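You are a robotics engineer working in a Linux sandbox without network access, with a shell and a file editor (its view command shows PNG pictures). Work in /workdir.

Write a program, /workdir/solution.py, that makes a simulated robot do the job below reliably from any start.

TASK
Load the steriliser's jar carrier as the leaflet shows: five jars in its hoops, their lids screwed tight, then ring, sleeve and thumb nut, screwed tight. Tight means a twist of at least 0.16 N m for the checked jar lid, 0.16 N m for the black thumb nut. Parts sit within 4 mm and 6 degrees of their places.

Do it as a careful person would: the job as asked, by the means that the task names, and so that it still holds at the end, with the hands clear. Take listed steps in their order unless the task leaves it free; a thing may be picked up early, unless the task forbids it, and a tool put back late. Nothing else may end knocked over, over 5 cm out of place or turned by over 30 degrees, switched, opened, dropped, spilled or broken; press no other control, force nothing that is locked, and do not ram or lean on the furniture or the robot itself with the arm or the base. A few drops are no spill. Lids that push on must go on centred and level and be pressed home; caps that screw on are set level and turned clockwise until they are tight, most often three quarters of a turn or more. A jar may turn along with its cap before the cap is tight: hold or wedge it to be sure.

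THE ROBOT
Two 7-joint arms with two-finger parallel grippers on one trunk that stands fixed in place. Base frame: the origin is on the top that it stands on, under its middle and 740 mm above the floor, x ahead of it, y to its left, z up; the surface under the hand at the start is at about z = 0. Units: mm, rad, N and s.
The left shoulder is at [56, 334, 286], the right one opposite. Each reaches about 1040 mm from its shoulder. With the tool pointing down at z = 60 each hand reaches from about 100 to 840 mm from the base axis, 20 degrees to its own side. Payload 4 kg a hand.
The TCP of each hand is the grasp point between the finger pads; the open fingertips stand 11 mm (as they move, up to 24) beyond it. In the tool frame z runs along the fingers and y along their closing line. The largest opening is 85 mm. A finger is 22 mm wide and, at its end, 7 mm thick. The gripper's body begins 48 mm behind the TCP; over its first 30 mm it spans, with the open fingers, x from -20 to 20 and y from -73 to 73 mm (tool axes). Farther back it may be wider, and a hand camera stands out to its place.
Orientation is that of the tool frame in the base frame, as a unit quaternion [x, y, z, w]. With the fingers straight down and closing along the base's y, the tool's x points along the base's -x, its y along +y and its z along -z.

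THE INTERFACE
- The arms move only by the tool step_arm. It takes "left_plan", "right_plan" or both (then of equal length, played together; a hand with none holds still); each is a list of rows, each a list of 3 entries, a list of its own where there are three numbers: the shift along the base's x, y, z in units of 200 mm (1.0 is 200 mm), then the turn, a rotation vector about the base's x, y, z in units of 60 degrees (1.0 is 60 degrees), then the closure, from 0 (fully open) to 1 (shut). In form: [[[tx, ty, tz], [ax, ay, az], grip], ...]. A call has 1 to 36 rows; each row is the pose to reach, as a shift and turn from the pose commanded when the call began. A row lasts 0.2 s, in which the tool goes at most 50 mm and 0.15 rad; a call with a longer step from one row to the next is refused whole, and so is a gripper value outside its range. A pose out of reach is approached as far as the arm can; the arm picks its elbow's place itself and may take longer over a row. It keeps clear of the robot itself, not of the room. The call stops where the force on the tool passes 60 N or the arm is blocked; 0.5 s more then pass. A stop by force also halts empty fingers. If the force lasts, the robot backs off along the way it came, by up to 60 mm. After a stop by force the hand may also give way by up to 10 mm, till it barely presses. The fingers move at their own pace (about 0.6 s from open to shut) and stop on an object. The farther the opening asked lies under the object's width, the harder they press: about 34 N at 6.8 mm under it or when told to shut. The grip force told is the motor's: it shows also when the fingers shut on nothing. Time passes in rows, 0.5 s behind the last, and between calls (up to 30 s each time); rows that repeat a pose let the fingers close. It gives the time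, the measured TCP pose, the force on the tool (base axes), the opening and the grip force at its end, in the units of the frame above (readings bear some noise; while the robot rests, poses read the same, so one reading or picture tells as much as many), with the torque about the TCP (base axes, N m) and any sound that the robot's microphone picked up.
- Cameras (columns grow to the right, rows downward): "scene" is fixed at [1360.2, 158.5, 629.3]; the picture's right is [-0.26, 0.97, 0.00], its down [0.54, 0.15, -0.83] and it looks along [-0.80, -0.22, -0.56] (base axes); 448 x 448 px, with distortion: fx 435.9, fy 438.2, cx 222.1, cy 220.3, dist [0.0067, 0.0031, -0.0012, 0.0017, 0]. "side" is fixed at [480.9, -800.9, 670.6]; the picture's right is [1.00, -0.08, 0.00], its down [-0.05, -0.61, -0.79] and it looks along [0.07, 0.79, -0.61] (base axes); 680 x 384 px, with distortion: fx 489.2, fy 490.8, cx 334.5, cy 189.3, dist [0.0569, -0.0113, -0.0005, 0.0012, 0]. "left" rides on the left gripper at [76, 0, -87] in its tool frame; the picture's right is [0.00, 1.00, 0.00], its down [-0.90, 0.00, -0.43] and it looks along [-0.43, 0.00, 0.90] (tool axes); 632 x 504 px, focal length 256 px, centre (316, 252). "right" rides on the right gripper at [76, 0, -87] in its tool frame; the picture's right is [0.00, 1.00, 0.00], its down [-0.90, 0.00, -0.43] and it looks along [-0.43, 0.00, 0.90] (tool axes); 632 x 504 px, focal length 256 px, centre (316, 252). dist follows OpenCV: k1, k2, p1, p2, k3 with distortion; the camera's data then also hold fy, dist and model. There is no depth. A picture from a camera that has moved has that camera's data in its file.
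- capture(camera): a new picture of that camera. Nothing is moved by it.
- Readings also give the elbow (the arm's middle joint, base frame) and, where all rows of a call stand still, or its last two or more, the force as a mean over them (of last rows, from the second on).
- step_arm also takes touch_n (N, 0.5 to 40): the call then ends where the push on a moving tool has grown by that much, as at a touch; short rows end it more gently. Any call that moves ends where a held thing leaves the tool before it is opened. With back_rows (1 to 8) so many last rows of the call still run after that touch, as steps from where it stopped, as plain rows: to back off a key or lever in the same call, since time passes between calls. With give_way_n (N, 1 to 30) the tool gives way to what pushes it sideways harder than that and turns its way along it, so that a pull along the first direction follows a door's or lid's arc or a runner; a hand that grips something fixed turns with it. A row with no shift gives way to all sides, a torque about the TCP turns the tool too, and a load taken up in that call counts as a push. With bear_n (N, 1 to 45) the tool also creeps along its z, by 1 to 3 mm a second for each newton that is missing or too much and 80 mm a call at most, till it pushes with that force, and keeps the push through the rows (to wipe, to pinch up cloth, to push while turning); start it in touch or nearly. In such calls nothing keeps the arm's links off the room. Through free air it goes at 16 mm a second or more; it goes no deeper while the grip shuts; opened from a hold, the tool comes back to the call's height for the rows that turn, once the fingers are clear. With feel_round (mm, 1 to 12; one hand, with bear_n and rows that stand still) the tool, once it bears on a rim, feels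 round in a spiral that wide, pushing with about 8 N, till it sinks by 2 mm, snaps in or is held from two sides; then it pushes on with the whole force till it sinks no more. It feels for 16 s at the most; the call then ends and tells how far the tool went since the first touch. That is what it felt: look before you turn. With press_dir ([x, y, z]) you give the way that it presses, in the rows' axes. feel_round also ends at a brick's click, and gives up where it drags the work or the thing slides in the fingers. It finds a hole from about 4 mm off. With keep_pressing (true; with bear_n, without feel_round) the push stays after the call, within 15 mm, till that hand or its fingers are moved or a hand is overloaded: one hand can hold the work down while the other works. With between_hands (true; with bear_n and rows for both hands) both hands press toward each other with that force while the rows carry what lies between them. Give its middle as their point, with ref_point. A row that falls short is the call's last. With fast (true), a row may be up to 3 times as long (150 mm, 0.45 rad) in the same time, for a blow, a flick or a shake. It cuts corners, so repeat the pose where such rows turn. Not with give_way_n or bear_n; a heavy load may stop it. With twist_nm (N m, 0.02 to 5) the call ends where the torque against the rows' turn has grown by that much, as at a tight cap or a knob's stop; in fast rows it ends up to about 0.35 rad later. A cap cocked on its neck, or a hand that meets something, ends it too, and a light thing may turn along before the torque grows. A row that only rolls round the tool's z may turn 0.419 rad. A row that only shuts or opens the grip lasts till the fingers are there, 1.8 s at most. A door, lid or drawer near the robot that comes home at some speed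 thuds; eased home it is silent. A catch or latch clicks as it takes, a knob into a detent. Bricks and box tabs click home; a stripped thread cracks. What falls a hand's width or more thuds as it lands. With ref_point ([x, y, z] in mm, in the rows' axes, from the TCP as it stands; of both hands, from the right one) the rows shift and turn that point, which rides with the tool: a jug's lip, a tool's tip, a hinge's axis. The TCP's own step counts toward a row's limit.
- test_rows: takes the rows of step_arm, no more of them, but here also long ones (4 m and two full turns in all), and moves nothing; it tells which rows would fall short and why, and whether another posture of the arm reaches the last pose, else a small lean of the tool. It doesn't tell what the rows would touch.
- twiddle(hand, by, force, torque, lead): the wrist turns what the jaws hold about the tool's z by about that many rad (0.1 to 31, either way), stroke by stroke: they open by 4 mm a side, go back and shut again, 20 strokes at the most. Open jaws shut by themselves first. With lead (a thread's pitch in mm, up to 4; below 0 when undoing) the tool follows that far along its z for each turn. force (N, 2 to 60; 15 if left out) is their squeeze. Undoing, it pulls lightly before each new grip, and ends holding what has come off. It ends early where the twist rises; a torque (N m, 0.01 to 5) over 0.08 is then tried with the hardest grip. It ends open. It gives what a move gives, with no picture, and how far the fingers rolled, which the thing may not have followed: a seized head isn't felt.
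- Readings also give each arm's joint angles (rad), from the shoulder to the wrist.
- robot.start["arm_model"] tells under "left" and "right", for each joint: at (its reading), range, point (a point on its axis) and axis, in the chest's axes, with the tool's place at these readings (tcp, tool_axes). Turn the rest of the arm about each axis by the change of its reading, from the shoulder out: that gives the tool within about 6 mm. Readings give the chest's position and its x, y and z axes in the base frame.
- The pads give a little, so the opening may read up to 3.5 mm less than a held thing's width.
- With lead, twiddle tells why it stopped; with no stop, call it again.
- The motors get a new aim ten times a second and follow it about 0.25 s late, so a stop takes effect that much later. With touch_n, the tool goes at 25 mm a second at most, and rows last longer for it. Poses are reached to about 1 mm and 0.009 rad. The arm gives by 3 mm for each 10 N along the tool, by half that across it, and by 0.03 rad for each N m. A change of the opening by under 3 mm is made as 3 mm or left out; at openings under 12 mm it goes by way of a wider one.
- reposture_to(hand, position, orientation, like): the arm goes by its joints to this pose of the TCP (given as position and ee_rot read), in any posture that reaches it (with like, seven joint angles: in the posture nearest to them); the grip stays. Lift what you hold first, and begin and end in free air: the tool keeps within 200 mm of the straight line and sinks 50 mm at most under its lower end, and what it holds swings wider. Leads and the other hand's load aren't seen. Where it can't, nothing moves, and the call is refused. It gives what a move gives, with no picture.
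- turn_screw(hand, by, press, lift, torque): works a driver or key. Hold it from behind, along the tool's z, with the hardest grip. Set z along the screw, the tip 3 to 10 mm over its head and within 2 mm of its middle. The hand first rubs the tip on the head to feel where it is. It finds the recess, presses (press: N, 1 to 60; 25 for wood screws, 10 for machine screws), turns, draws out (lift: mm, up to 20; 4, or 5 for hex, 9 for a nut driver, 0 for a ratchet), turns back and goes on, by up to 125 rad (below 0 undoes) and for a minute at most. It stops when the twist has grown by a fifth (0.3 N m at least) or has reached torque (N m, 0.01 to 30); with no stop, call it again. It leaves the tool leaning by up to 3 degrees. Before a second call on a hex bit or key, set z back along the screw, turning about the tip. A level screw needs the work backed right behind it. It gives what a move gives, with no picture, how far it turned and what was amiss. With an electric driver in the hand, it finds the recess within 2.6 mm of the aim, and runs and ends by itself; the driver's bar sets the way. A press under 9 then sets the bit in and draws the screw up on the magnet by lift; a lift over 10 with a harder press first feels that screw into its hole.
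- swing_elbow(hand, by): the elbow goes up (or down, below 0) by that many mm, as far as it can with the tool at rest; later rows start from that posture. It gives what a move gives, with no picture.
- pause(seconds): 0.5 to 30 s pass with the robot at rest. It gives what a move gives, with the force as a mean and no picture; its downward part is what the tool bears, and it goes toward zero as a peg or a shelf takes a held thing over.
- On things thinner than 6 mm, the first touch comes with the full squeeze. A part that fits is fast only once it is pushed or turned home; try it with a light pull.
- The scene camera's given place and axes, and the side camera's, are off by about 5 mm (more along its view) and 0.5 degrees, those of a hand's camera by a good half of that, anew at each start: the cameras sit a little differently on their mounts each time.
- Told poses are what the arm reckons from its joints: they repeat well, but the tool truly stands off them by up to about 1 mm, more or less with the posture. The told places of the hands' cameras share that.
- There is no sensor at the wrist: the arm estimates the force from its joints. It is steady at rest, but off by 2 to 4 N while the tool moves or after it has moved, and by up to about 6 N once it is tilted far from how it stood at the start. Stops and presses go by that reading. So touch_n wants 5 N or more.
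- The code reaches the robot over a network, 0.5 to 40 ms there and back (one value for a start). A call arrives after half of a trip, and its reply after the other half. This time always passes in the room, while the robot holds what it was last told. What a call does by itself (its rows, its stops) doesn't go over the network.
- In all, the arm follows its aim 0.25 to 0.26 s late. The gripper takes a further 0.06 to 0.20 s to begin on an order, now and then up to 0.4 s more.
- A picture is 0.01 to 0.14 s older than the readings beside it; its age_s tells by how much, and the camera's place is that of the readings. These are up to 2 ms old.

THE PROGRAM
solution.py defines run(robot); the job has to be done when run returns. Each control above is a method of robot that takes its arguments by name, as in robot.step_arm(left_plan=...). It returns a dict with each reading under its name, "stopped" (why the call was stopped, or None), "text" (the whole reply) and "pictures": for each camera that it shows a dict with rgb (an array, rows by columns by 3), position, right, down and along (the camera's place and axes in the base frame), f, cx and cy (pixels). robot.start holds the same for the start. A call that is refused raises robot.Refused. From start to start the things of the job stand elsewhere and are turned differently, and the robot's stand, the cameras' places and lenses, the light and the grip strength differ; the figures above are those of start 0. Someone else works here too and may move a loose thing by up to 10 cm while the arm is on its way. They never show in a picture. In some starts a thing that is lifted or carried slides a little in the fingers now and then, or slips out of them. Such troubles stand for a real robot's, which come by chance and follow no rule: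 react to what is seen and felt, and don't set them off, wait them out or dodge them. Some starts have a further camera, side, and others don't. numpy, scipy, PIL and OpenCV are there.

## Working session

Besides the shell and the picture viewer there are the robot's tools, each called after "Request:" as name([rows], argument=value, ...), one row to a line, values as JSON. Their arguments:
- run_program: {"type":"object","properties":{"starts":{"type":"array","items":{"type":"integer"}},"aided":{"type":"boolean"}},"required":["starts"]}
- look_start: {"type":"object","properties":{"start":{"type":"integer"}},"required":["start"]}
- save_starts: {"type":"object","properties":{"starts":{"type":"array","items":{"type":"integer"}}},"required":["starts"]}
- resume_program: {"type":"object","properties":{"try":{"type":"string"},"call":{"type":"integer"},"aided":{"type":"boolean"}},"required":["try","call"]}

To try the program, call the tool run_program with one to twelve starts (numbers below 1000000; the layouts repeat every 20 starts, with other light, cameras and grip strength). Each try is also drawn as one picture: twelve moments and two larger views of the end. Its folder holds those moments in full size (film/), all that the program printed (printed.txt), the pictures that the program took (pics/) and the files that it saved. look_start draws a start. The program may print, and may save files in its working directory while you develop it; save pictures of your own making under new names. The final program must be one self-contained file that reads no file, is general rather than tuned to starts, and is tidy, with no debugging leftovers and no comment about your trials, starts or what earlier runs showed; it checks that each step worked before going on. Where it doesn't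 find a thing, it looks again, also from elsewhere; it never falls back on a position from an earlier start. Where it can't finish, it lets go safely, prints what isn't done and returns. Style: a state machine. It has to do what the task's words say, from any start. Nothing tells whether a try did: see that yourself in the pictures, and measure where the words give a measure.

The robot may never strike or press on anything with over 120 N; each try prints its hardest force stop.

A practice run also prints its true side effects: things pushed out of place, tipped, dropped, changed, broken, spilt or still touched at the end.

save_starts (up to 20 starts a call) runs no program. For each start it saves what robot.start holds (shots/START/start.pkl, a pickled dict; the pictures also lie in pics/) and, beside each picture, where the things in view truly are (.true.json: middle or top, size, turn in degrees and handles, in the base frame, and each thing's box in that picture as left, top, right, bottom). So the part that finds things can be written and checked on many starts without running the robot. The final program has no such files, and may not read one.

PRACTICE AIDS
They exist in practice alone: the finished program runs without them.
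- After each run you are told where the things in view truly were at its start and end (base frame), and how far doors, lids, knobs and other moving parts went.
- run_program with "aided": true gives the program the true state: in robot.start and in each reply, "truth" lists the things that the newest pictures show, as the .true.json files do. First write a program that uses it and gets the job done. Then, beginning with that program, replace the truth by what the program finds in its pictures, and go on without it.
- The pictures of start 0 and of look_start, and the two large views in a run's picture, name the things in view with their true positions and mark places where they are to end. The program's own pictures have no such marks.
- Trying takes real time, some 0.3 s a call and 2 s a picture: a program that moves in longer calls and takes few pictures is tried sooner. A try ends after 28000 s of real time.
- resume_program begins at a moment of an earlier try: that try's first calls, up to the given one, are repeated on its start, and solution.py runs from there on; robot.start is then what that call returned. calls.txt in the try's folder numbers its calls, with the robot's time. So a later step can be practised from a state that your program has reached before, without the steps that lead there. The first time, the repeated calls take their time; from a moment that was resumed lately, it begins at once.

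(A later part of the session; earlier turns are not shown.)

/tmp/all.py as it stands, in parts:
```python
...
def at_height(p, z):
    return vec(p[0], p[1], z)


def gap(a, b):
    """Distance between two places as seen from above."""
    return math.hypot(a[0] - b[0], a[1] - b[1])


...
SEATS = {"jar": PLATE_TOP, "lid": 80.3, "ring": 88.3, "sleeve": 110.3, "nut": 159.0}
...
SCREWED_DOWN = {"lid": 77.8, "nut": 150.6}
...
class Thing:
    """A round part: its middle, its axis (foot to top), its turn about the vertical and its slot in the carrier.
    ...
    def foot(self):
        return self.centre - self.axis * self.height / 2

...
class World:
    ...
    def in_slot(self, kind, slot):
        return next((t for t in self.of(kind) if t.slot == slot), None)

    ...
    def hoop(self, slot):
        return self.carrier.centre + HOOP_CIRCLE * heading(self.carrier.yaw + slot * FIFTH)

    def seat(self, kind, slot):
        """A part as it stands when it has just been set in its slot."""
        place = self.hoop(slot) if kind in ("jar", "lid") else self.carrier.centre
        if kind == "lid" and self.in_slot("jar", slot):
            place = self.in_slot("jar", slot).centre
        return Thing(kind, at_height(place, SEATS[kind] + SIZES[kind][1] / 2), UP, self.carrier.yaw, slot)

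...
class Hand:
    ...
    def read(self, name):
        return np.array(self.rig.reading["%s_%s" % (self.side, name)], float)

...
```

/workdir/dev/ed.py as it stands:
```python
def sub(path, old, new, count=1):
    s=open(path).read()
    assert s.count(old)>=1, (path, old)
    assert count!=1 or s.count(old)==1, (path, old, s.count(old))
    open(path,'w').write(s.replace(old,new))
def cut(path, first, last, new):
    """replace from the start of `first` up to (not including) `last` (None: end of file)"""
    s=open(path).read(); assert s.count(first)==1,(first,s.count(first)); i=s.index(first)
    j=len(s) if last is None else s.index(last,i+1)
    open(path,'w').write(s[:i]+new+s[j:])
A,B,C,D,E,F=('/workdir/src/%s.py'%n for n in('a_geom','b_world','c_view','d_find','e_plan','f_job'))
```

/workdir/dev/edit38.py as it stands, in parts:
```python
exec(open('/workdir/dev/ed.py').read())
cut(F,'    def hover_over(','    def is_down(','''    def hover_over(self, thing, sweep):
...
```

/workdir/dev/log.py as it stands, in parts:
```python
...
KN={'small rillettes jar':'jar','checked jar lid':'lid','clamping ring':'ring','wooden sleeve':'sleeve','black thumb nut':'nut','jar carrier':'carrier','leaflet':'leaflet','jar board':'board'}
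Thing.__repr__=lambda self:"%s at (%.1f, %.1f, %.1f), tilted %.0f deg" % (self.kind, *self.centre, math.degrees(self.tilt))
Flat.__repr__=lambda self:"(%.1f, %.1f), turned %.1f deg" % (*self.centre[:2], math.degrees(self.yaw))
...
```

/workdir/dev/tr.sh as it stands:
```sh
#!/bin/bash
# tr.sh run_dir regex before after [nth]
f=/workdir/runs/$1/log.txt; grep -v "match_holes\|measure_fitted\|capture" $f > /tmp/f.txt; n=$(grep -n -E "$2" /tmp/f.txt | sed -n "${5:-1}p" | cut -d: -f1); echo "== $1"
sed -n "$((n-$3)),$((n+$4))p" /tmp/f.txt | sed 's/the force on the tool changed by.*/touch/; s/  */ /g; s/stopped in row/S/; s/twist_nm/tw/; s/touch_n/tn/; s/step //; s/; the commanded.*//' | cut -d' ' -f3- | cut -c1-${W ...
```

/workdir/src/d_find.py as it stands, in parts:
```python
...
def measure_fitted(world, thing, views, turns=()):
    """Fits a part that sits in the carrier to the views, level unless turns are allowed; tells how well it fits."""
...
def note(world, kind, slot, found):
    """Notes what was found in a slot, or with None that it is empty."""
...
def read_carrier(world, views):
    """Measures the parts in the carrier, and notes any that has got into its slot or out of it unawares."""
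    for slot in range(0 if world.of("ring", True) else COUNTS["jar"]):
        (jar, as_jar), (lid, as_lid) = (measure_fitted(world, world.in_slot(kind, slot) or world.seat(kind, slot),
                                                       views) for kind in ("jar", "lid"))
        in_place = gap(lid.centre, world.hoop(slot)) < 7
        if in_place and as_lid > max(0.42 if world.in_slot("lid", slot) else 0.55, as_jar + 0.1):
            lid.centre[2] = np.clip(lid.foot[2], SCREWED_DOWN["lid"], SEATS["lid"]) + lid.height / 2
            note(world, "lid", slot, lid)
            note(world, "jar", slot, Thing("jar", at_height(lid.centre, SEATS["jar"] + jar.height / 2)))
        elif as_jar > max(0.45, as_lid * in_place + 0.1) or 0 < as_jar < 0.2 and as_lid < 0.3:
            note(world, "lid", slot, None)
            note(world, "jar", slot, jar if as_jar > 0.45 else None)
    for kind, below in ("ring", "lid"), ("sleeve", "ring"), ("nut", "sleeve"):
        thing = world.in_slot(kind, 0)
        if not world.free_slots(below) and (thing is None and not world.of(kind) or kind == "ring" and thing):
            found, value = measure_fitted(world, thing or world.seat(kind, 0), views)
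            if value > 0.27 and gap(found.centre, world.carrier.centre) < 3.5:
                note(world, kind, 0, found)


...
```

```bash
cd /workdir; grep -E "STATE (fetch|topple|set_down|back_off|recover)|TROUBLE|search_parts lid|stray" runs/037_start204/log.txt | sed 's/, tilted/ t/g; s/ deg//g; s/lid at //g; s/ v0.00//g' | cut -c1-200; W=150 dev/tr.sh 037_start204 "STATE topple" 8 4 1
```

```text
   89   search_parts (285.7, -95.6, 17.2) t 180  | (673.4, 318.6, 5.2) t 180  | (752.2, 9.7, 17.2) t 0 
  106 STATE fetch left (752.2, 9.7, 17.2) t 0 -> (618.5, -46.1, 17.2) t 0 slot None lean 15
  124   search_parts (753.3, 9.0, 17.2) t 0 err[1.3 -0.0 -0.2] tilt0
  126   search_parts (753.1, 8.9, 17.2) t 0 err[1.1 -0.1 -0.2] tilt0
  135 STATE set_down 
  156 STATE fetch right (619.1, -46.4, 17.2) t 0 -> (362.9, 17.9, 85.5) t 0 slot 2 lean 0
  161   search_parts (617.2, -45.1, 17.2) t 0 err[-0.8 0.9 -0.2] tilt0
  162   search_parts (617.5, -45.2, 17.2) t 0 err[-0.5 0.8 -0.2] tilt0
  269 STATE fetch left (673.4, 318.6, 5.2) t 180 -> (611.1, 257.9, 52.0) t 60 slot None lean 120
  276   search_parts (673.2, 318.6, 5.2) t 180 err[0.2 -0.4 -0.2] tilt180
  277   search_parts (673.2, 318.3, 5.2) t 180 err[0.2 -0.7 -0.2] tilt180
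  293 STATE topple 
  348   search_parts (285.6, -95.8, 17.2) t 180  | (596.0, 231.1, 17.2) t 0 
  381 STATE fetch left (596.0, 231.1, 17.2) t 0 -> (441.2, 27.4, 85.5) t 0 slot 1 lean 0
  387   search_parts (596.0, 231.0, 17.2) t 0 err[0.0 0.0 -0.2] tilt0
  389   search_parts (596.0, 231.1, 17.2) t 0 err[0.0 0.1 -0.2] tilt0
  501 STATE fetch right (285.6, -95.8, 17.2) t 180 -> (250.9, -131.3, 17.2) t 180 slot None lean 180
  505   search_parts (285.4, -95.5, 17.2) t 180 err[-0.6 0.5 -0.2] tilt180
  507   search_parts (285.6, -95.6, 17.2) t 180 err[-0.4 0.4 -0.2] tilt180
  513 STATE set_down 
  520 STATE fetch right (250.5, -131.9, 17.2) t 180 -> (583.1, -39.1, 52.0) t 60 slot None lean 115
  531   search_parts (250.7, -131.3, 17.2) t 180 err[-0.3 0.7 -0.2] tilt180
  532   search_parts (250.9, -131.2, 17.2) t 180 err[-0.1 0.8 -0.2] tilt180
  544 STATE topple 
  619   search_parts (569.2, -67.2, 17.2) t 0 
  629   stray_lid None
  683   search_parts (568.7, -67.3, 17.2) t 0 
  778 STATE fetch right (568.7, -67.3, 17.2) t 0 -> (472.3, -43.5, 85.5) t 0 slot 0 lean 0
  794   search_parts (569.1, -66.8, 17.2) t 0 err[0.1 1.2 -0.2] tilt0
  795   search_parts (569.2, -67.0, 17.2) t 0 err[0.2 1.0 -0.2] tilt0
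== 037_start204
search_parts lid at (673.2, 318.6, 5.2), tilted 180 deg v0.00 err[0.2 -0.4 -0.2] tilt180
#89 l t1061 [631.7 276.8 48.5] yaw -135 tilt 60.1 Fz 2.8 Tz 0.44 w 67.0 0.1 
search_parts lid at (673.2, 318.3, 5.2), tilted 180 deg v0.00 err[0.2 -0.7 -0.2] tilt180
#91 l t1062 [649.7 294.4 34.5] yaw -135 tilt 60.1 Fz 1.5 Tz 0.21 w 67.0 0.2 
#92 l t1064 [665.7 311.2 21.8] yaw -135 tilt 60.1 Fz 1.9 Tz 0.4 w 67.0 0.2 tn=10 
#93 l t1065 [665.6 311.3 22.1] yaw -135 tilt 60.0 Fz 1.7 Tz 0.38 w 52.2 24.0 tw=2 
STATE carry 
#94 l t1074 [597.3 244.3 60.7] yaw 45 tilt 59.9 Fz 0.1 Tz 0.47 w 52.2 24.1 
STATE topple 
#95 l t1075 [597.4 244.3 60.7] yaw 45 tilt 59.9 Fz 0.2 Tz 0.48 w 63.3 0.1 tw=2 
#96 l t1076 [566.5 213.2 86.8] yaw 45 tilt 59.8 Fz 1.2 Tz 0.08 w 63.3 0.0 tw=2 
STATE survey 
#97 repo l t1078 [566.7 213.5 240.3] yaw 45 tilt 59.7 Fz 1.5 Tz 0.02 w 63.3 0.1 
```

View /workdir/runs/037_start204/film.png

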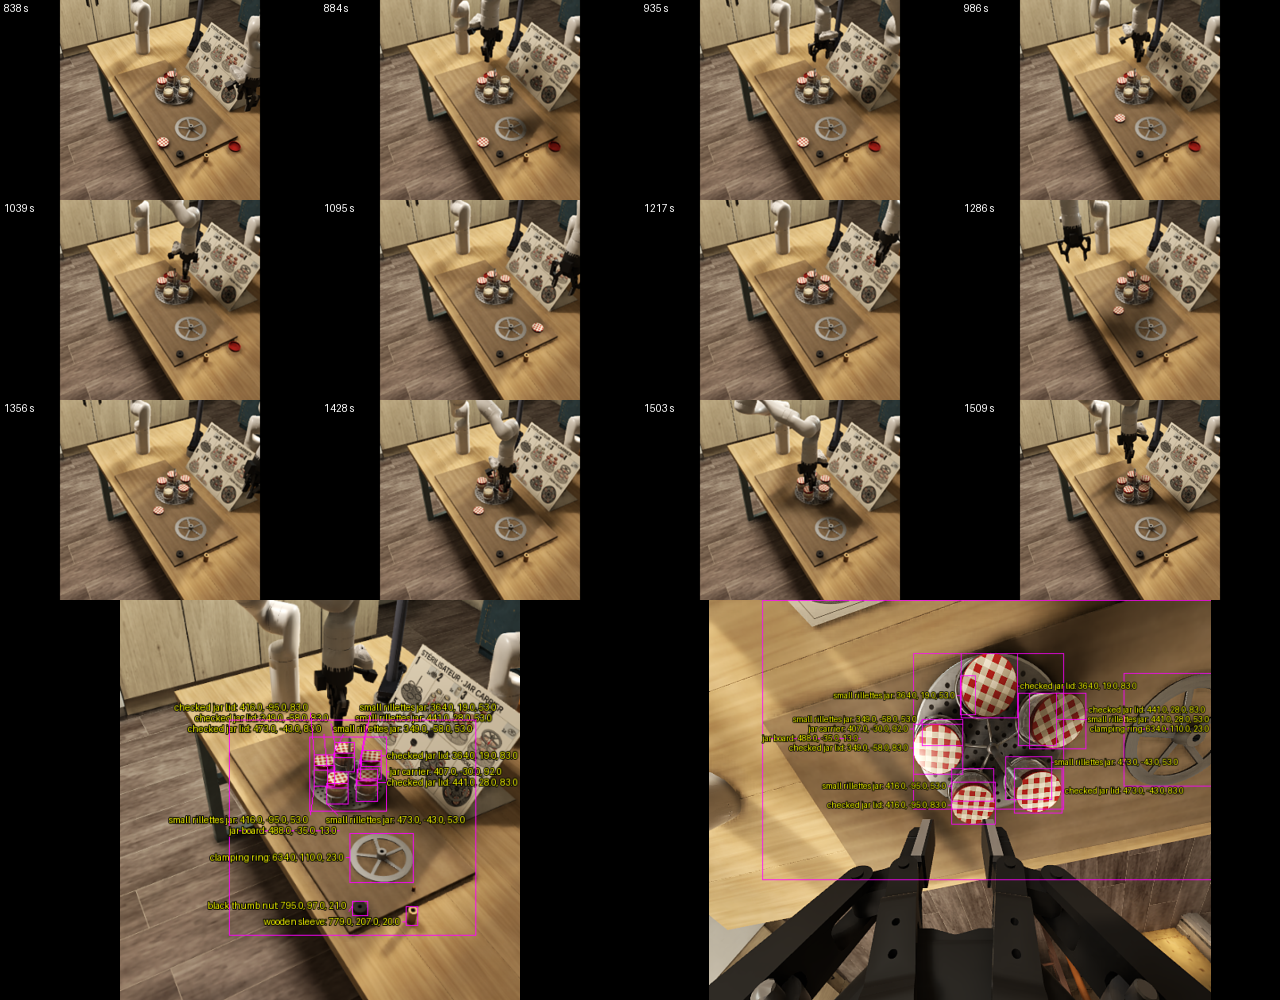

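```bash
cd /workdir; awk '$1>=600 && $1<=780' runs/037_start204/log.txt | grep -vE "measure_fitted jar|repo|match_holes|capture" | sed 's/, tilted/ t/g; s/ deg//g; s/  */ /g' | cut -c1-130 | head -80
```

```text
 615 search_parts no jar
 619 search_parts lid at (569.2, -67.2, 17.2) t 0 v0.00 
 621 search_parts nut at (794.3, 97.0, 20.5) t 0 v0.00 
 625 search_parts sleeve at (779.2, 207.0, 20.0) t 0 v0.00 
 629 stray_lid None
 629 STATE choose 
 629 STATE survey 
 672 measure_fitted lid2 z77.6 t0 v0.04 d[3.2 5.6 -0.6] err[134.0 116.4 -0.2] tilt0
 672 measure_fitted lid4 z79.4 t0 v0.05 d[5.3 0.3 1.6] err[107.3 128.7 67.2] tilt0
 672 measure_fitted lid3 z78.5 t0 v0.05 d[-1.6 -6.0 -0.3] err[23.6 124.3 66.2] tilt0
 673 measure_fitted lid2 z79.8 t0 v0.11 d[-2.6 4.4 1.6] err[-14.8 -8.6 2.1] tilt0
 673 measure_fitted lid4 z78.6 t0 v0.88 d[6.9 9.8 0.8] err[0.1 -0.0 0.8] tilt0
 673 measure_fitted lid3 z80.7 t0 v0.13 d[-3.4 2.2 1.9] err[-12.3 -10.8 2.9] tilt0
 673 measure_fitted lid2 z82.5 t0 v0.06 d[-3.8 0.0 4.3] err[-55.3 -21.9 4.7] tilt0
 673 measure_fitted lid4 z76.2 t0 v0.03 d[-4.2 -2.7 -1.7] err[-41.7 -16.5 -1.6] tilt0
 673 measure_fitted lid3 z78.6 t0 v0.06 d[4.7 0.2 -0.2] err[-37.3 -22.4 0.8] tilt0
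 674 measure_fitted lid2 z75.3 t0 v0.06 d[-0.2 -4.3 -2.9] err[-31.0 66.2 -2.5] tilt0
 674 measure_fitted lid4 z77.9 t0 v0.85 d[1.3 1.1 0.0] err[0.0 0.2 0.1] tilt0
 674 measure_fitted lid3 z78.2 t0 v0.82 d[0.8 0.4 -0.6] err[0.9 -0.5 0.4] tilt0
 679 #233 step r t1382 [358.3 -30.2 214.8] yaw 120 tilt 0.4 Fz 1.1 Tz -0.1 w 63.3 0.1 
 679 measure_fitted lid0 z77.5 t0 v0.52 d[-2.6 -2.3 -2.8] err[54.0 49.0 -0.3] tilt0
 679 measure_fitted lid1 z79.3 t0 v0.98 d[1.6 -0.9 -1.0] err[-0.4 0.4 1.6] tilt0
 679 measure_fitted lid2 z79.2 t0 v0.96 d[0.4 0.3 1.0] err[0.8 -0.2 1.5] tilt0
 680 measure_fitted lid3 z79.4 t0 v0.92 d[0.2 0.3 0.7] err[-0.1 0.4 1.7] tilt0
 680 measure_fitted lid4 z79.5 t0 v0.72 d[0.0 0.7 1.7] err[-0.1 0.4 1.8] tilt0
 681 search_parts ring at (633.0, 110.0, 23.0) t 0 v0.00 
 683 search_parts lid at (568.7, -67.3, 17.2) t 0 v0.00 
 685 search_parts nut at (794.0, 96.5, 20.5) t 0 v0.00 
 689 search_parts sleeve at (779.2, 206.8, 20.0) t 0 v0.00 
 689 STATE choose 
 689 STATE screw_lid 
 695 #235 step r t1392 [358.2 -30.0 214.6] yaw 120 tilt 0.2 Fz 2.3 Tz -0.09 w 63.3 0.3 twist_nm=2 
 699 measure_fitted lid1 z78.5 t1 v0.94 d[-0.2 0.4 -0.8] err[-0.6 0.7 0.7] tilt0
 701 #239 step r t1398 [440.5 26.5 119.3] yaw 120 tilt 0.2 Fz 1.5 Tz -0.06 w 63.3 0.0 twist_nm=2 
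 702 #241 step r t1400 [440.4 26.6 101.7] yaw 120 tilt 0.3 Fz 0.3 Tz 0.08 w 63.3 0.1 touch_n=10 
 704 #242 step r t1401 [440.3 26.7 101.7] yaw 120 tilt 0.2 Fz 0.2 Tz 0.05 w 52.5 24.6 twist_nm=2 
 706 #243 step r t1402 [440.3 26.9 101.6] yaw 120 tilt 0.2 Fz 4.1 Tz 0.03 w 52.5 24.4 twist_nm=2 
 714 #244 step r t1404 [439.6 27.2 101.2] yaw 52 tilt 0.3 Fz 5.0 Tz -0.03 w 52.5 24.4 twist_nm=0.6 
 716 #245 step r t1406 [439.5 27.2 101.1] yaw 51 tilt 0.3 Fz 0.1 Tz -0.09 w 60.3 0.2 twist_nm=2 
 717 #246 step r t1407 [440.8 26.4 102.1] yaw 51 tilt 0.3 Fz -0.4 Tz -0.11 w 60.3 0.0 twist_nm=2 
 718 #247 step r t1408 [441.1 26.4 102.2] yaw 120 tilt 0.2 Fz 1.1 Tz 0.0 w 60.3 0.0 
 721 #248 step r t1410 [440.8 26.4 102.2] yaw 120 tilt 0.2 Fz 0.1 Tz -0.06 w 52.2 24.3 twist_nm=2 
 722 #249 step r t1410 [440.8 26.4 102.2] yaw 120 tilt 0.2 Fz 5.3 Tz -0.06 w 52.2 24.1 twist_nm=2 
 730 #250 step r t1413 [439.1 26.3 101.1] yaw 51 tilt 0.1 Fz 6.7 Tz 0.05 w 52.2 24.6 twist_nm=0.6 
 732 #251 step r t1414 [438.8 26.2 101.0] yaw 51 tilt 0.0 Fz -0.1 Tz -0.01 w 59.9 0.1 twist_nm=2 
 733 #252 step r t1415 [440.6 25.9 100.8] yaw 51 tilt 0.1 Fz 0.5 Tz -0.05 w 59.9 0.0 twist_nm=2 
 734 #253 step r t1417 [441.2 26.2 101.5] yaw 120 tilt 0.2 Fz 1.5 Tz -0.17 w 59.9 0.0 
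 737 #254 step r t1418 [440.3 25.9 101.5] yaw 120 tilt 0.2 Fz 0.1 Tz -0.1 w 52.5 25.1 twist_nm=2 
 739 #255 step r t1419 [440.6 26.1 101.5] yaw 120 tilt 0.3 Fz 5.8 Tz -0.09 w 52.5 24.0 twist_nm=2 
 747 #256 step r t1421 [438.7 27.2 99.8] yaw 51 tilt 0.3 Fz 6.3 Tz 0.02 w 52.2 24.6 twist_nm=0.6 
 750 #257 step r t1423 [438.7 27.2 99.7] yaw 51 tilt 0.3 Fz -0.2 Tz -0.07 w 60.7 0.1 twist_nm=2 
 750 #258 step r t1424 [441.0 26.5 100.9] yaw 51 tilt 0.1 Fz 0.1 Tz -0.13 w 60.7 0.0 twist_nm=2 
 752 #259 step r t1425 [440.6 26.1 99.9] yaw 120 tilt 0.1 Fz -1.1 Tz 0.08 w 60.7 0.0 
 756 #260 step r t1427 [440.8 25.9 100.9] yaw 120 tilt 0.0 Fz 1.9 Tz -0.05 w 52.2 23.7 twist_nm=2 
 758 #261 step r t1428 [440.9 26.0 100.8] yaw 120 tilt 0.1 Fz 5.2 Tz -0.03 w 52.2 23.9 twist_nm=2 
 766 #262 step r t1430 [438.6 26.4 98.6] yaw 51 tilt 0.1 Fz 4.3 Tz -0.01 w 51.4 23.3 twist_nm=0.6 
 768 #263 step r t1432 [438.6 26.2 98.4] yaw 51 tilt 0.1 Fz -0.9 Tz -0.07 w 59.9 0.1 twist_nm=2 
 769 #264 step r t1432 [440.6 26.3 121.7] yaw 51 tilt 0.1 Fz -0.5 Tz -0.28 w 59.9 0.0 twist_nm=2 
 769 #265 step r t1433 [440.6 26.5 120.6] yaw 51 tilt 0.1 Fz -0.7 Tz -0.23 w 31.8 0.1 twist_nm=2 
 772 #266 step r t1435 [440.4 26.6 111.1] yaw 51 tilt 0.1 Fz 1.7 Tz -0.05 w 31.8 0.2 touch_n=6 stopped in row 6 (right hand): the 
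 773 #267 step r t1436 [440.7 25.8 121.2] yaw 51 tilt 0.1 Fz 0.3 Tz -0.05 w 31.8 0.1 twist_nm=2 
 773 is_down lid True
 773 STATE inspect 
 776 #270 step r t1439 [369.9 1.3 215.8] yaw 80 tilt 0.3 Fz -0.6 Tz -0.09 w 31.8 0.1 
 777 measure_fitted lid0 z74.7 t0 v0.43 d[-0.4 -0.9 -5.6] err[55.5 49.8 -3.0] tilt0
 777 measure_fitted lid1 z78.0 t0 v0.96 d[0.0 2.1 0.2] err[-0.1 0.3 0.2] tilt0
 777 measure_fitted lid2 z78.6 t0 v0.88 d[-0.8 -0.2 -0.7] err[-0.8 0.1 0.8] tilt0
 777 measure_fitted lid3 z78.3 t0 v0.85 d[-0.2 -0.5 -1.1] err[-0.7 0.6 0.6] tilt0
 777 measure_fitted lid4 z77.7 t0 v0.69 d[0.7 -0.1 -1.8] err[-0.2 0.4 -0.1] tilt0
 777 STATE choose 
 778 STATE fetch right lid at (568.7, -67.3, 17.2) t 0 -> lid at (472.3, -43.5, 85.5) t 0 slot 0 lean 0
 779 #272 step r t1442 [370.0 1.3 215.3] yaw 80 tilt 0.2 Fz 0.7 Tz -0.13 w 65.9 0.0 twist_nm=2 
```

```bash
cd /workdir; awk '$1>=544 && $1<=675' runs/037_start204/log.txt | grep -vE "capture" | sed 's/, tilted/ t/g; s/ deg//g; s/  */ /g; s/measure_fitted/mf/; s/match_holes/mh/' | cut -c1-90 | awk '/mh /{printf "%s;", $3; next} {print}' | head -75
```

```text
 544 #192 step r t1265 [578.5 -56.9 47.1] yaw 75 tilt 55.1 Fz 1.2 Tz -0.34 w 52.5 24.1 
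 544 STATE topple 
 546 #193 step r t1266 [577.5 -57.2 47.2] yaw 75 tilt 55.1 Fz 1.0 Tz -0.13 w 63.3 0.1 twis
 547 #194 step r t1267 [566.7 -97.0 76.4] yaw 75 tilt 55.1 Fz -0.6 Tz -0.08 w 63.3 0.1 twi
 547 STATE survey 
 548 #195 repo r t1269 [565.8 -95.9 240.7] yaw 75 tilt 55.1 Fz 1.8 Tz -0.42 w 63.3 0.0 
 550 #196 repo r t1272 [489.9 -63.5 205.9] yaw 138 tilt 31.3 Fz -1.7 Tz -0.1 w 63.3 0.1 
 552 #197 repo r t1275 [558.5 -80.0 239.8] yaw -180 tilt 0.1 Fz -1.3 Tz -0.1 w 63.3 0.0 
 554 #199 step r t1276 [558.4 3.5 240.0] yaw -180 tilt 0.3 Fz -0.8 Tz -0.05 w 63.3 0.1 
 556 #201 repo r t1278 [451.5 -345.5 319.7] yaw 169 tilt 8.1 Fz 0.4 Tz -0.08 w 63.3 0.0 
 563 #203 repo r t1286 [600.0 -247.2 319.9] yaw 30 tilt 9.9 Fz 0.4 Tz 0.07 w 63.3 0.0 
 566 #205 repo r t1289 [463.4 -64.8 320.3] yaw 102 tilt 0.2 Fz -0.1 Tz -0.01 w 63.3 0.1 
 570 #207 repo r t1293 [299.4 -499.6 409.8] yaw 35 tilt 0.2 Fz -0.4 Tz -0.08 w 63.3 0.2 DQ
 575 #208 repo l t1299 [434.7 241.4 319.8] yaw 171 tilt 8.1 Fz -1.1 Tz -0.1 w 31.8 0.0 
 582 #210 repo l t1308 [621.7 235.2 320.3] yaw -26 tilt 12.0 Fz -1.2 Tz 0.01 w 31.8 0.1 
 584 #212 repo l t1310 [564.2 60.6 319.9] yaw -82 tilt 0.3 Fz -1.2 Tz 0.02 w 31.8 0.0 
s8.2;s9.9;s11.8;s13.3;s16.4;s4.5;s4.2;s5.9;s8.2;s9.9;s11.8;s13.3;s16.4;s4.5;s4.2;s5.9;s2.9;s3.3;s0.0;s1.3;s1.4;s1.0;s3.0;s3.5;s2.9;s3.3;s0.0;s1.3;s1.4;s1.0;s3.0;s3.5; 587 mf lid2 z78.6 t0 v0.09 d[-0.3 5.2 0.8] err[168.7 151.7 0.8] tilt0
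 587 mf lid1 z80.0 t0 v0.06 d[-2.6 -1.3 2.2] err[113.3 217.6 67.8] tilt0
 587 mf lid4 z78.3 t0 v0.07 d[-0.7 5.7 0.4] err[46.9 120.5 66.1] tilt0
 587 mf lid3 z80.0 t0 v0.03 d[0.4 3.1 1.4] err[127.4 83.5 2.2] tilt0
 587 mf jar0 z20.8 t0 v0.00 d[-2.1 1.0 0.4] err[213.3 118.4 0.8] tilt0
s2.3;s2.5;s2.5;s2.1;s3.8;s3.6;s1.9;s2.8;s2.3;s2.5;s2.5;s2.1;s3.8;s3.6;s1.9;s2.8; 588 mf lid2 z79.9 t0 v0.01 d[2.6 -2.6 2.1] err[-43.0 11.5 2.1] tilt0
 588 mf lid1 z79.8 t0 v0.06 d[-1.5 -0.4 2.0] err[28.5 33.0 2.0] tilt0
 588 mf lid4 z79.1 t0 v0.07 d[-5.5 -5.1 1.2] err[32.1 -19.2 1.3] tilt0
 588 mf lid3 z80.3 t0 v0.07 d[-0.6 -5.3 1.8] err[-35.0 7.5 2.6] tilt0
 588 mf jar0 z20.0 t0 v0.06 d[-4.8 -4.0 -0.5] err[-10.6 -42.8 0.0] tilt0
s3.7;s1.3;s3.7;s2.4;s3.2;s2.4;s2.1;s3.5;s3.7;s1.3;s3.7;s2.4;s3.2;s2.4;s2.1;s3.5; 588 mf lid2 z79.0 t0 v0.94 d[0.1 4.9 1.2] err[1.6 -0.1 1.3] tilt0
 588 mf lid1 z79.1 t0 v0.09 d[-3.0 -0.8 1.3] err[-1.8 -19.4 1.4] tilt0
 588 mf lid4 z77.5 t0 v0.02 d[0.7 3.1 -0.5] err[-19.9 -9.9 -0.3] tilt0
 588 mf lid3 z76.4 t0 v0.79 d[10.8 0.6 -2.1] err[-2.0 -0.4 -1.4] tilt0
 588 mf jar0 z20.1 t0 v0.03 d[-0.9 5.3 -0.4] err[-13.2 -18.7 0.1] tilt0
s7.0;s10.4;s11.6;s13.8;s15.9;s5.4;s5.2;s7.4;s7.0;s10.4;s11.6;s13.8;s15.9;s5.4;s5.2;s7.4;s7.0;s10.4;s11.6;s13.8;s15.9;s5.4;s5.2;s7.4;s7.0;s10.4;s11.6;s13.8;s15.9;s5.4;s5.2;s7.4;s1.7;s2.3;s1.9;s2.0;s2.5;s2.8;s2.2;s3.1;s1.7;s2.3;s1.9;s2.0;s2.5;s2.8;s2.2;s3.1; 589 mf lid2 z78.8 t0 v0.95 d[2.0 1.2 1.0] err[0.3 0.4 1.1] tilt0
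 589 mf lid1 z78.6 t0 v0.88 d[0.3 1.4 0.8] err[0.0 0.2 0.9] tilt0
 589 mf lid4 z74.3 t0 v0.06 d[3.2 0.1 -3.6] err[-86.4 -87.9 -3.5] tilt0
 590 mf lid3 z77.8 t0 v0.03 d[-1.6 -0.1 -0.8] err[-58.7 -56.4 0.0] tilt0
 590 mf jar0 z21.1 t0 v0.03 d[-1.3 -4.3 0.6] err[-15.0 -82.0 1.1] tilt0
 593 #214 repo l t1316 [444.7 -62.7 215.0] yaw -100 tilt 0.1 Fz -1.2 Tz -0.03 w 31.8 0.0 
 595 #216 step l t1317 [361.8 -47.9 215.4] yaw -100 tilt 0.0 Fz -2.6 Tz 0.06 w 31.8 0.1 
s12.1;s14.1;s12.1;s14.1; 596 mf jar0 z19.8 t0 v0.83 d[0.0 -0.6 -0.7] err[0.4 0.3 -0.2] tilt0
 596 mf lid0 z75.3 t0 v0.49 d[-2.8 -1.1 -5.0] err[54.6 50.8 -2.5] tilt0
 596 mf jar1 z24.1 t0 v0.15 d[2.5 -1.3 3.7] err[2.2 0.0 4.1] tilt0
 596 mf lid1 z78.6 t0 v0.28 d[0.5 -1.1 0.8] err[0.2 0.2 0.8] tilt0
 596 mf jar2 z20.2 t0 v0.21 d[-1.7 -3.5 -0.2] err[-1.6 -3.7 0.2] tilt0
 596 mf lid2 z78.2 t0 v0.63 d[1.2 -0.2 0.4] err[1.3 -0.4 0.4] tilt0
 596 mf jar3 z20.3 t0 v0.36 d[-2.3 -4.1 -0.1] err[-1.9 -4.4 0.3] tilt0
 596 mf lid3 z78.8 t0 v0.97 d[0.1 0.5 0.2] err[0.5 0.2 1.0] tilt0
 596 mf jar4 z20.3 t0 v0.23 d[-1.8 1.1 -0.1] err[-0.8 1.1 0.3] tilt0
 596 mf lid4 z77.8 t0 v1.01 d[-0.3 -0.2 -0.1] err[0.7 -0.2 0.1] tilt0
 597 search_parts ring at (632.9, 110.4, 23.0) t 0 v0.00 
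 615 search_parts no jar
 619 search_parts lid at (569.2, -67.2, 17.2) t 0 v0.00 
 621 search_parts nut at (794.3, 97.0, 20.5) t 0 v0.00 
 625 search_parts sleeve at (779.2, 207.0, 20.0) t 0 v0.00 
 629 stray_lid None
 629 STATE choose 
 629 STATE survey 
 649 #218 repo l t1350 [475.0 256.7 320.3] yaw -165 tilt 7.7 Fz -0.1 Tz -0.24 w 31.8 0.1 
 653 #220 repo l t1356 [652.2 309.6 319.9] yaw -63 tilt 12.0 Fz -1.4 Tz -0.07 w 31.8 0.1 
 656 #222 repo l t1358 [508.9 38.3 320.3] yaw -68 tilt 0.0 Fz 0.1 Tz 0.0 w 31.8 0.0 
 659 #224 repo l t1362 [300.0 500.0 409.8] yaw -34 tilt 0.2 Fz 0.3 Tz -0.12 w 31.8 0.1 DQ 
 663 #225 repo r t1368 [446.5 -330.6 319.9] yaw 160 tilt 8.1 Fz 0.4 Tz -0.05 w 63.3 0.1 
 667 #227 repo r t1374 [610.9 -282.2 320.1] yaw 53 tilt 9.7 Fz -0.7 Tz -0.02 w 63.3 0.2 
 670 #229 repo r t1376 [465.8 -89.4 320.7] yaw 117 tilt 0.1 Fz -0.2 Tz -0.04 w 63.3 0.2 
s4.5;s6.3;s6.6;s10.8;s10.0;s14.4;s4.5;s6.3;s6.6;s10.8;s10.0;s14.4;s3.6;s3.1;s2.4;s1.6;s1.0;s2.2;s3.6;s3.1;s2.4;s1.6;s1.0;s2.2; 672 mf lid2 z77.6 t0 v0.04 d[3.2 5.6 -0.6] err[134.0 116.4 -0.2] tilt0
 672 mf lid4 z79.4 t0 v0.05 d[5.3 0.3 1.6] err[107.3 128.7 67.2] tilt0
 672 mf lid3 z78.5 t0 v0.05 d[-1.6 -6.0 -0.3] err[23.6 124.3 66.2] tilt0
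 672 mf jar0 z21.2 t0 v0.01 d[3.0 4.8 1.4] err[259.4 111.1 1.2] tilt0
s2.9;s3.1;s2.4;s3.4;s4.1;s3.9;s2.9;s3.1;s2.4;s3.4;s4.1;s3.9; 673 mf lid2 z79.8 t0 v0.11 d[-2.6 4.4 1.6] err[-14.8 -8.6 2.1] tilt0
 673 mf lid4 z78.6 t0 v0.88 d[6.9 9.8 0.8] err[0.1 -0.0 0.8] tilt0
 673 mf lid3 z80.7 t0 v0.13 d[-3.4 2.2 1.9] err[-12.3 -10.8 2.9] tilt0
 673 mf jar0 z21.2 t0 v0.13 d[2.2 -0.4 1.4] err[-7.7 -6.8 1.2] tilt0
s1.8;s2.6;s2.2;s2.5;s3.0;s2.3;s1.8;s2.6;s2.2;s2.5;s3.0;s2.3; 673 mf lid2 z82.5 t0 v0.06 d[-3.8 0.0 4.3] err[-55.3 -21.9 4.7] tilt0
 673 mf lid4 z76.2 t0 v0.03 d[-4.2 -2.7 -1.7] err[-41.7 -16.5 -1.6] tilt0
 673 mf lid3 z78.6 t0 v0.06 d[4.7 0.2 -0.2] err[-37.3 -22.4 0.8] tilt0
 673 mf jar0 z23.2 t0 v0.02 d[-0.8 -0.3 3.4] err[11.1 44.5 3.2] tilt0
```

```bash
cd /workdir; cat > dev/edit39.py <<'E'
exec(open('/workdir/dev/ed.py').read())
cut(D,'''        (jar, as_jar), (lid, as_lid) = (measure_fitted''','''    for kind, below in ("ring", "lid")''','''        known = world.in_slot("lid", slot)
        jar, as_jar = measure_fitted(world, world.in_slot("jar", slot) or world.seat("jar", slot), views)
        lid, as_lid = measure_fitted(world, known or world.seat("lid", slot), views)
        in_place = gap(lid.centre, world.hoop(slot)) < 7
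        if in_place and as_lid > max(0.42 if known else 0.55, as_jar + 0.1):
            lid.centre[2] = np.clip(lid.foot[2], SCREWED_DOWN["lid"], SEATS["lid"]) + lid.height / 2
            note(world, "lid", slot, lid)
            note(world, "jar", slot, Thing("jar", at_height(lid.centre, SEATS["jar"] + jar.height / 2)))
        elif known and known.screwed:
            continue
        elif as_jar > max(0.45, as_lid * in_place + 0.1) or 0 < as_jar < 0.2 and as_lid < 0.3:
            note(world, "lid", slot, None)
            note(world, "jar", slot, jar if as_jar > 0.45 else None)
''')
E
python3 dev/edit39.py; python3 - <<'E'
import pickle,glob
for f in sorted(glob.glob('/workdir/runs/035_start200/state_*.pkl'),key=lambda f:int(f.split('_')[-1][:-4])):
    s=pickle.load(open(f,'rb')); fit=[(t['kind'][0],t['slot']) for t in s['things'] if t['slot'] is not None]
    if 5<=len(fit)<=7: print(f[-13:],[round(x,2) for x in s['carrier']],fit,[[round(x) for x in t['centre']] for t in s['things'] if t['kind']=='lid'])
E
grep -c . runs/034_start200/calls.txt; python3 -c "
import json;print(json.load(open('/workdir/runs/034_start200/pics/251_right.json'))['position'])"
```

```text
state_149.pkl [463.26, -9.43, -0.16] [('j', 2), ('j', 3), ('j', 0), ('j', 4), ('j', 1)] [[787, 317, 5], [761, -9, 15], [685, 78, 17], [632, -110, 17], [555, -158, 17]]
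state_178.pkl [463.67, -10.26, -0.16] [('j', 2), ('j', 3), ('j', 0), ('j', 4), ('j', 1), ('l', 3)] [[787, 317, 5], [761, -9, 15], [685, 78, 17], [632, -110, 17], [405, -40, 84]]
state_213.pkl [463.71, -9.93, -0.16] [('j', 2), ('j', 3), ('j', 0), ('j', 4), ('j', 1), ('l', 3)] [[787, 317, 5], [761, -9, 15], [685, 78, 17], [632, -110, 17], [406, -39, 83]]
state_258.pkl [463.32, -8.87, -0.15] [('j', 2), ('j', 3), ('j', 0), ('j', 4), ('j', 1), ('l', 4), ('l', 3)] [[787, 317, 5], [761, -9, 15], [685, 78, 17], [474, -73, 83], [405, -38, 83]]
state_263.pkl [463.69, -10.3, -0.16] [('j', 2), ('j', 3), ('j', 0), ('j', 4), ('j', 1), ('l', 4), ('l', 3)] [[787, 317, 5], [761, -9, 15], [685, 78, 17], [474, -74, 83], [406, -39, 84]]
527
[397.0, -8.0, 302.9]
```

```bash
cd /workdir && ls && ls dev src v runs | head -150 && wc -l src/*.py
```

```text
dev
pics
runs
shots
solution.py
src
start0
v
dev:
b1.py
b2.py
b3.py
b4.py
c1.py
c2.py
c3.py
c4.py
c5.py
c6.py
c7.py
ck.py
common.py
crop.py
crop2.py
data.py
drops.py
ds.py
e1.py
e2.py
e3.py
ed.py
edit36.py
edit37.py
edit38.py
edit39.py
f1.py
final.sh
force_shift.py
h1.py
h2.py
h3.py
h4.py
h5.py
h6.py
h7.py
h8.py
h9.py
hd.py
hd2.py
hd3.py
hd4.py
hd5.py
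held.py
hook.py
ins.py
ins2.py
k0.py
lean.py
lf.py
lib.py
lidev.py
log.py
m1.py
m2.py
map.py
mk.sh
mock.py
mock2.py
mont.py
moved.py
off.py
ov1.py
ov2.py
p1.py
p2.py
p3.py
par.sh
pl.py
q1.py
q2.py
q3.py
reg.py
reg2.py
rel.py
ringspin.py
rr.py
sheet.py
sl.sh
slip.py
stop_lids.py
t1.py
t2.py
tl.py
tm.py
tr.sh
truth.py
tw.py
undef.py
v1.py
v2.py
v3.py
x10.py
x11.py
x12.py
x13.py
x2.py
x3.py
x4.py
x5.py
x6.py
x7.py
x8.py
x9.py
xa.py
xlib.py
y1.py

runs:
002_start0
003_start0
004_start0
005_start0
006_start0
007_start0
008_start0
009_start0
010_start2
011_start2
012_start2
013_start2
014_start2
015_start2
016_start2
017_start2
018_start2
019_start2
020_start2
021_start21
021_start38
022_start20
022_start22
022_start23
022_start24
022_start25
022_start26
022_start27
022_start28
022_start29
023_start30
023_start31
023_start32
023_start33
023_start34
023_start35
023_start36
023_start37
023_start39
024_start2
   171 src/a_geom.py
   597 src/b_world.py
   208 src/c_view.py
   570 src/d_find.py
   375 src/e_plan.py
   530 src/f_job.py
  2451 total
```

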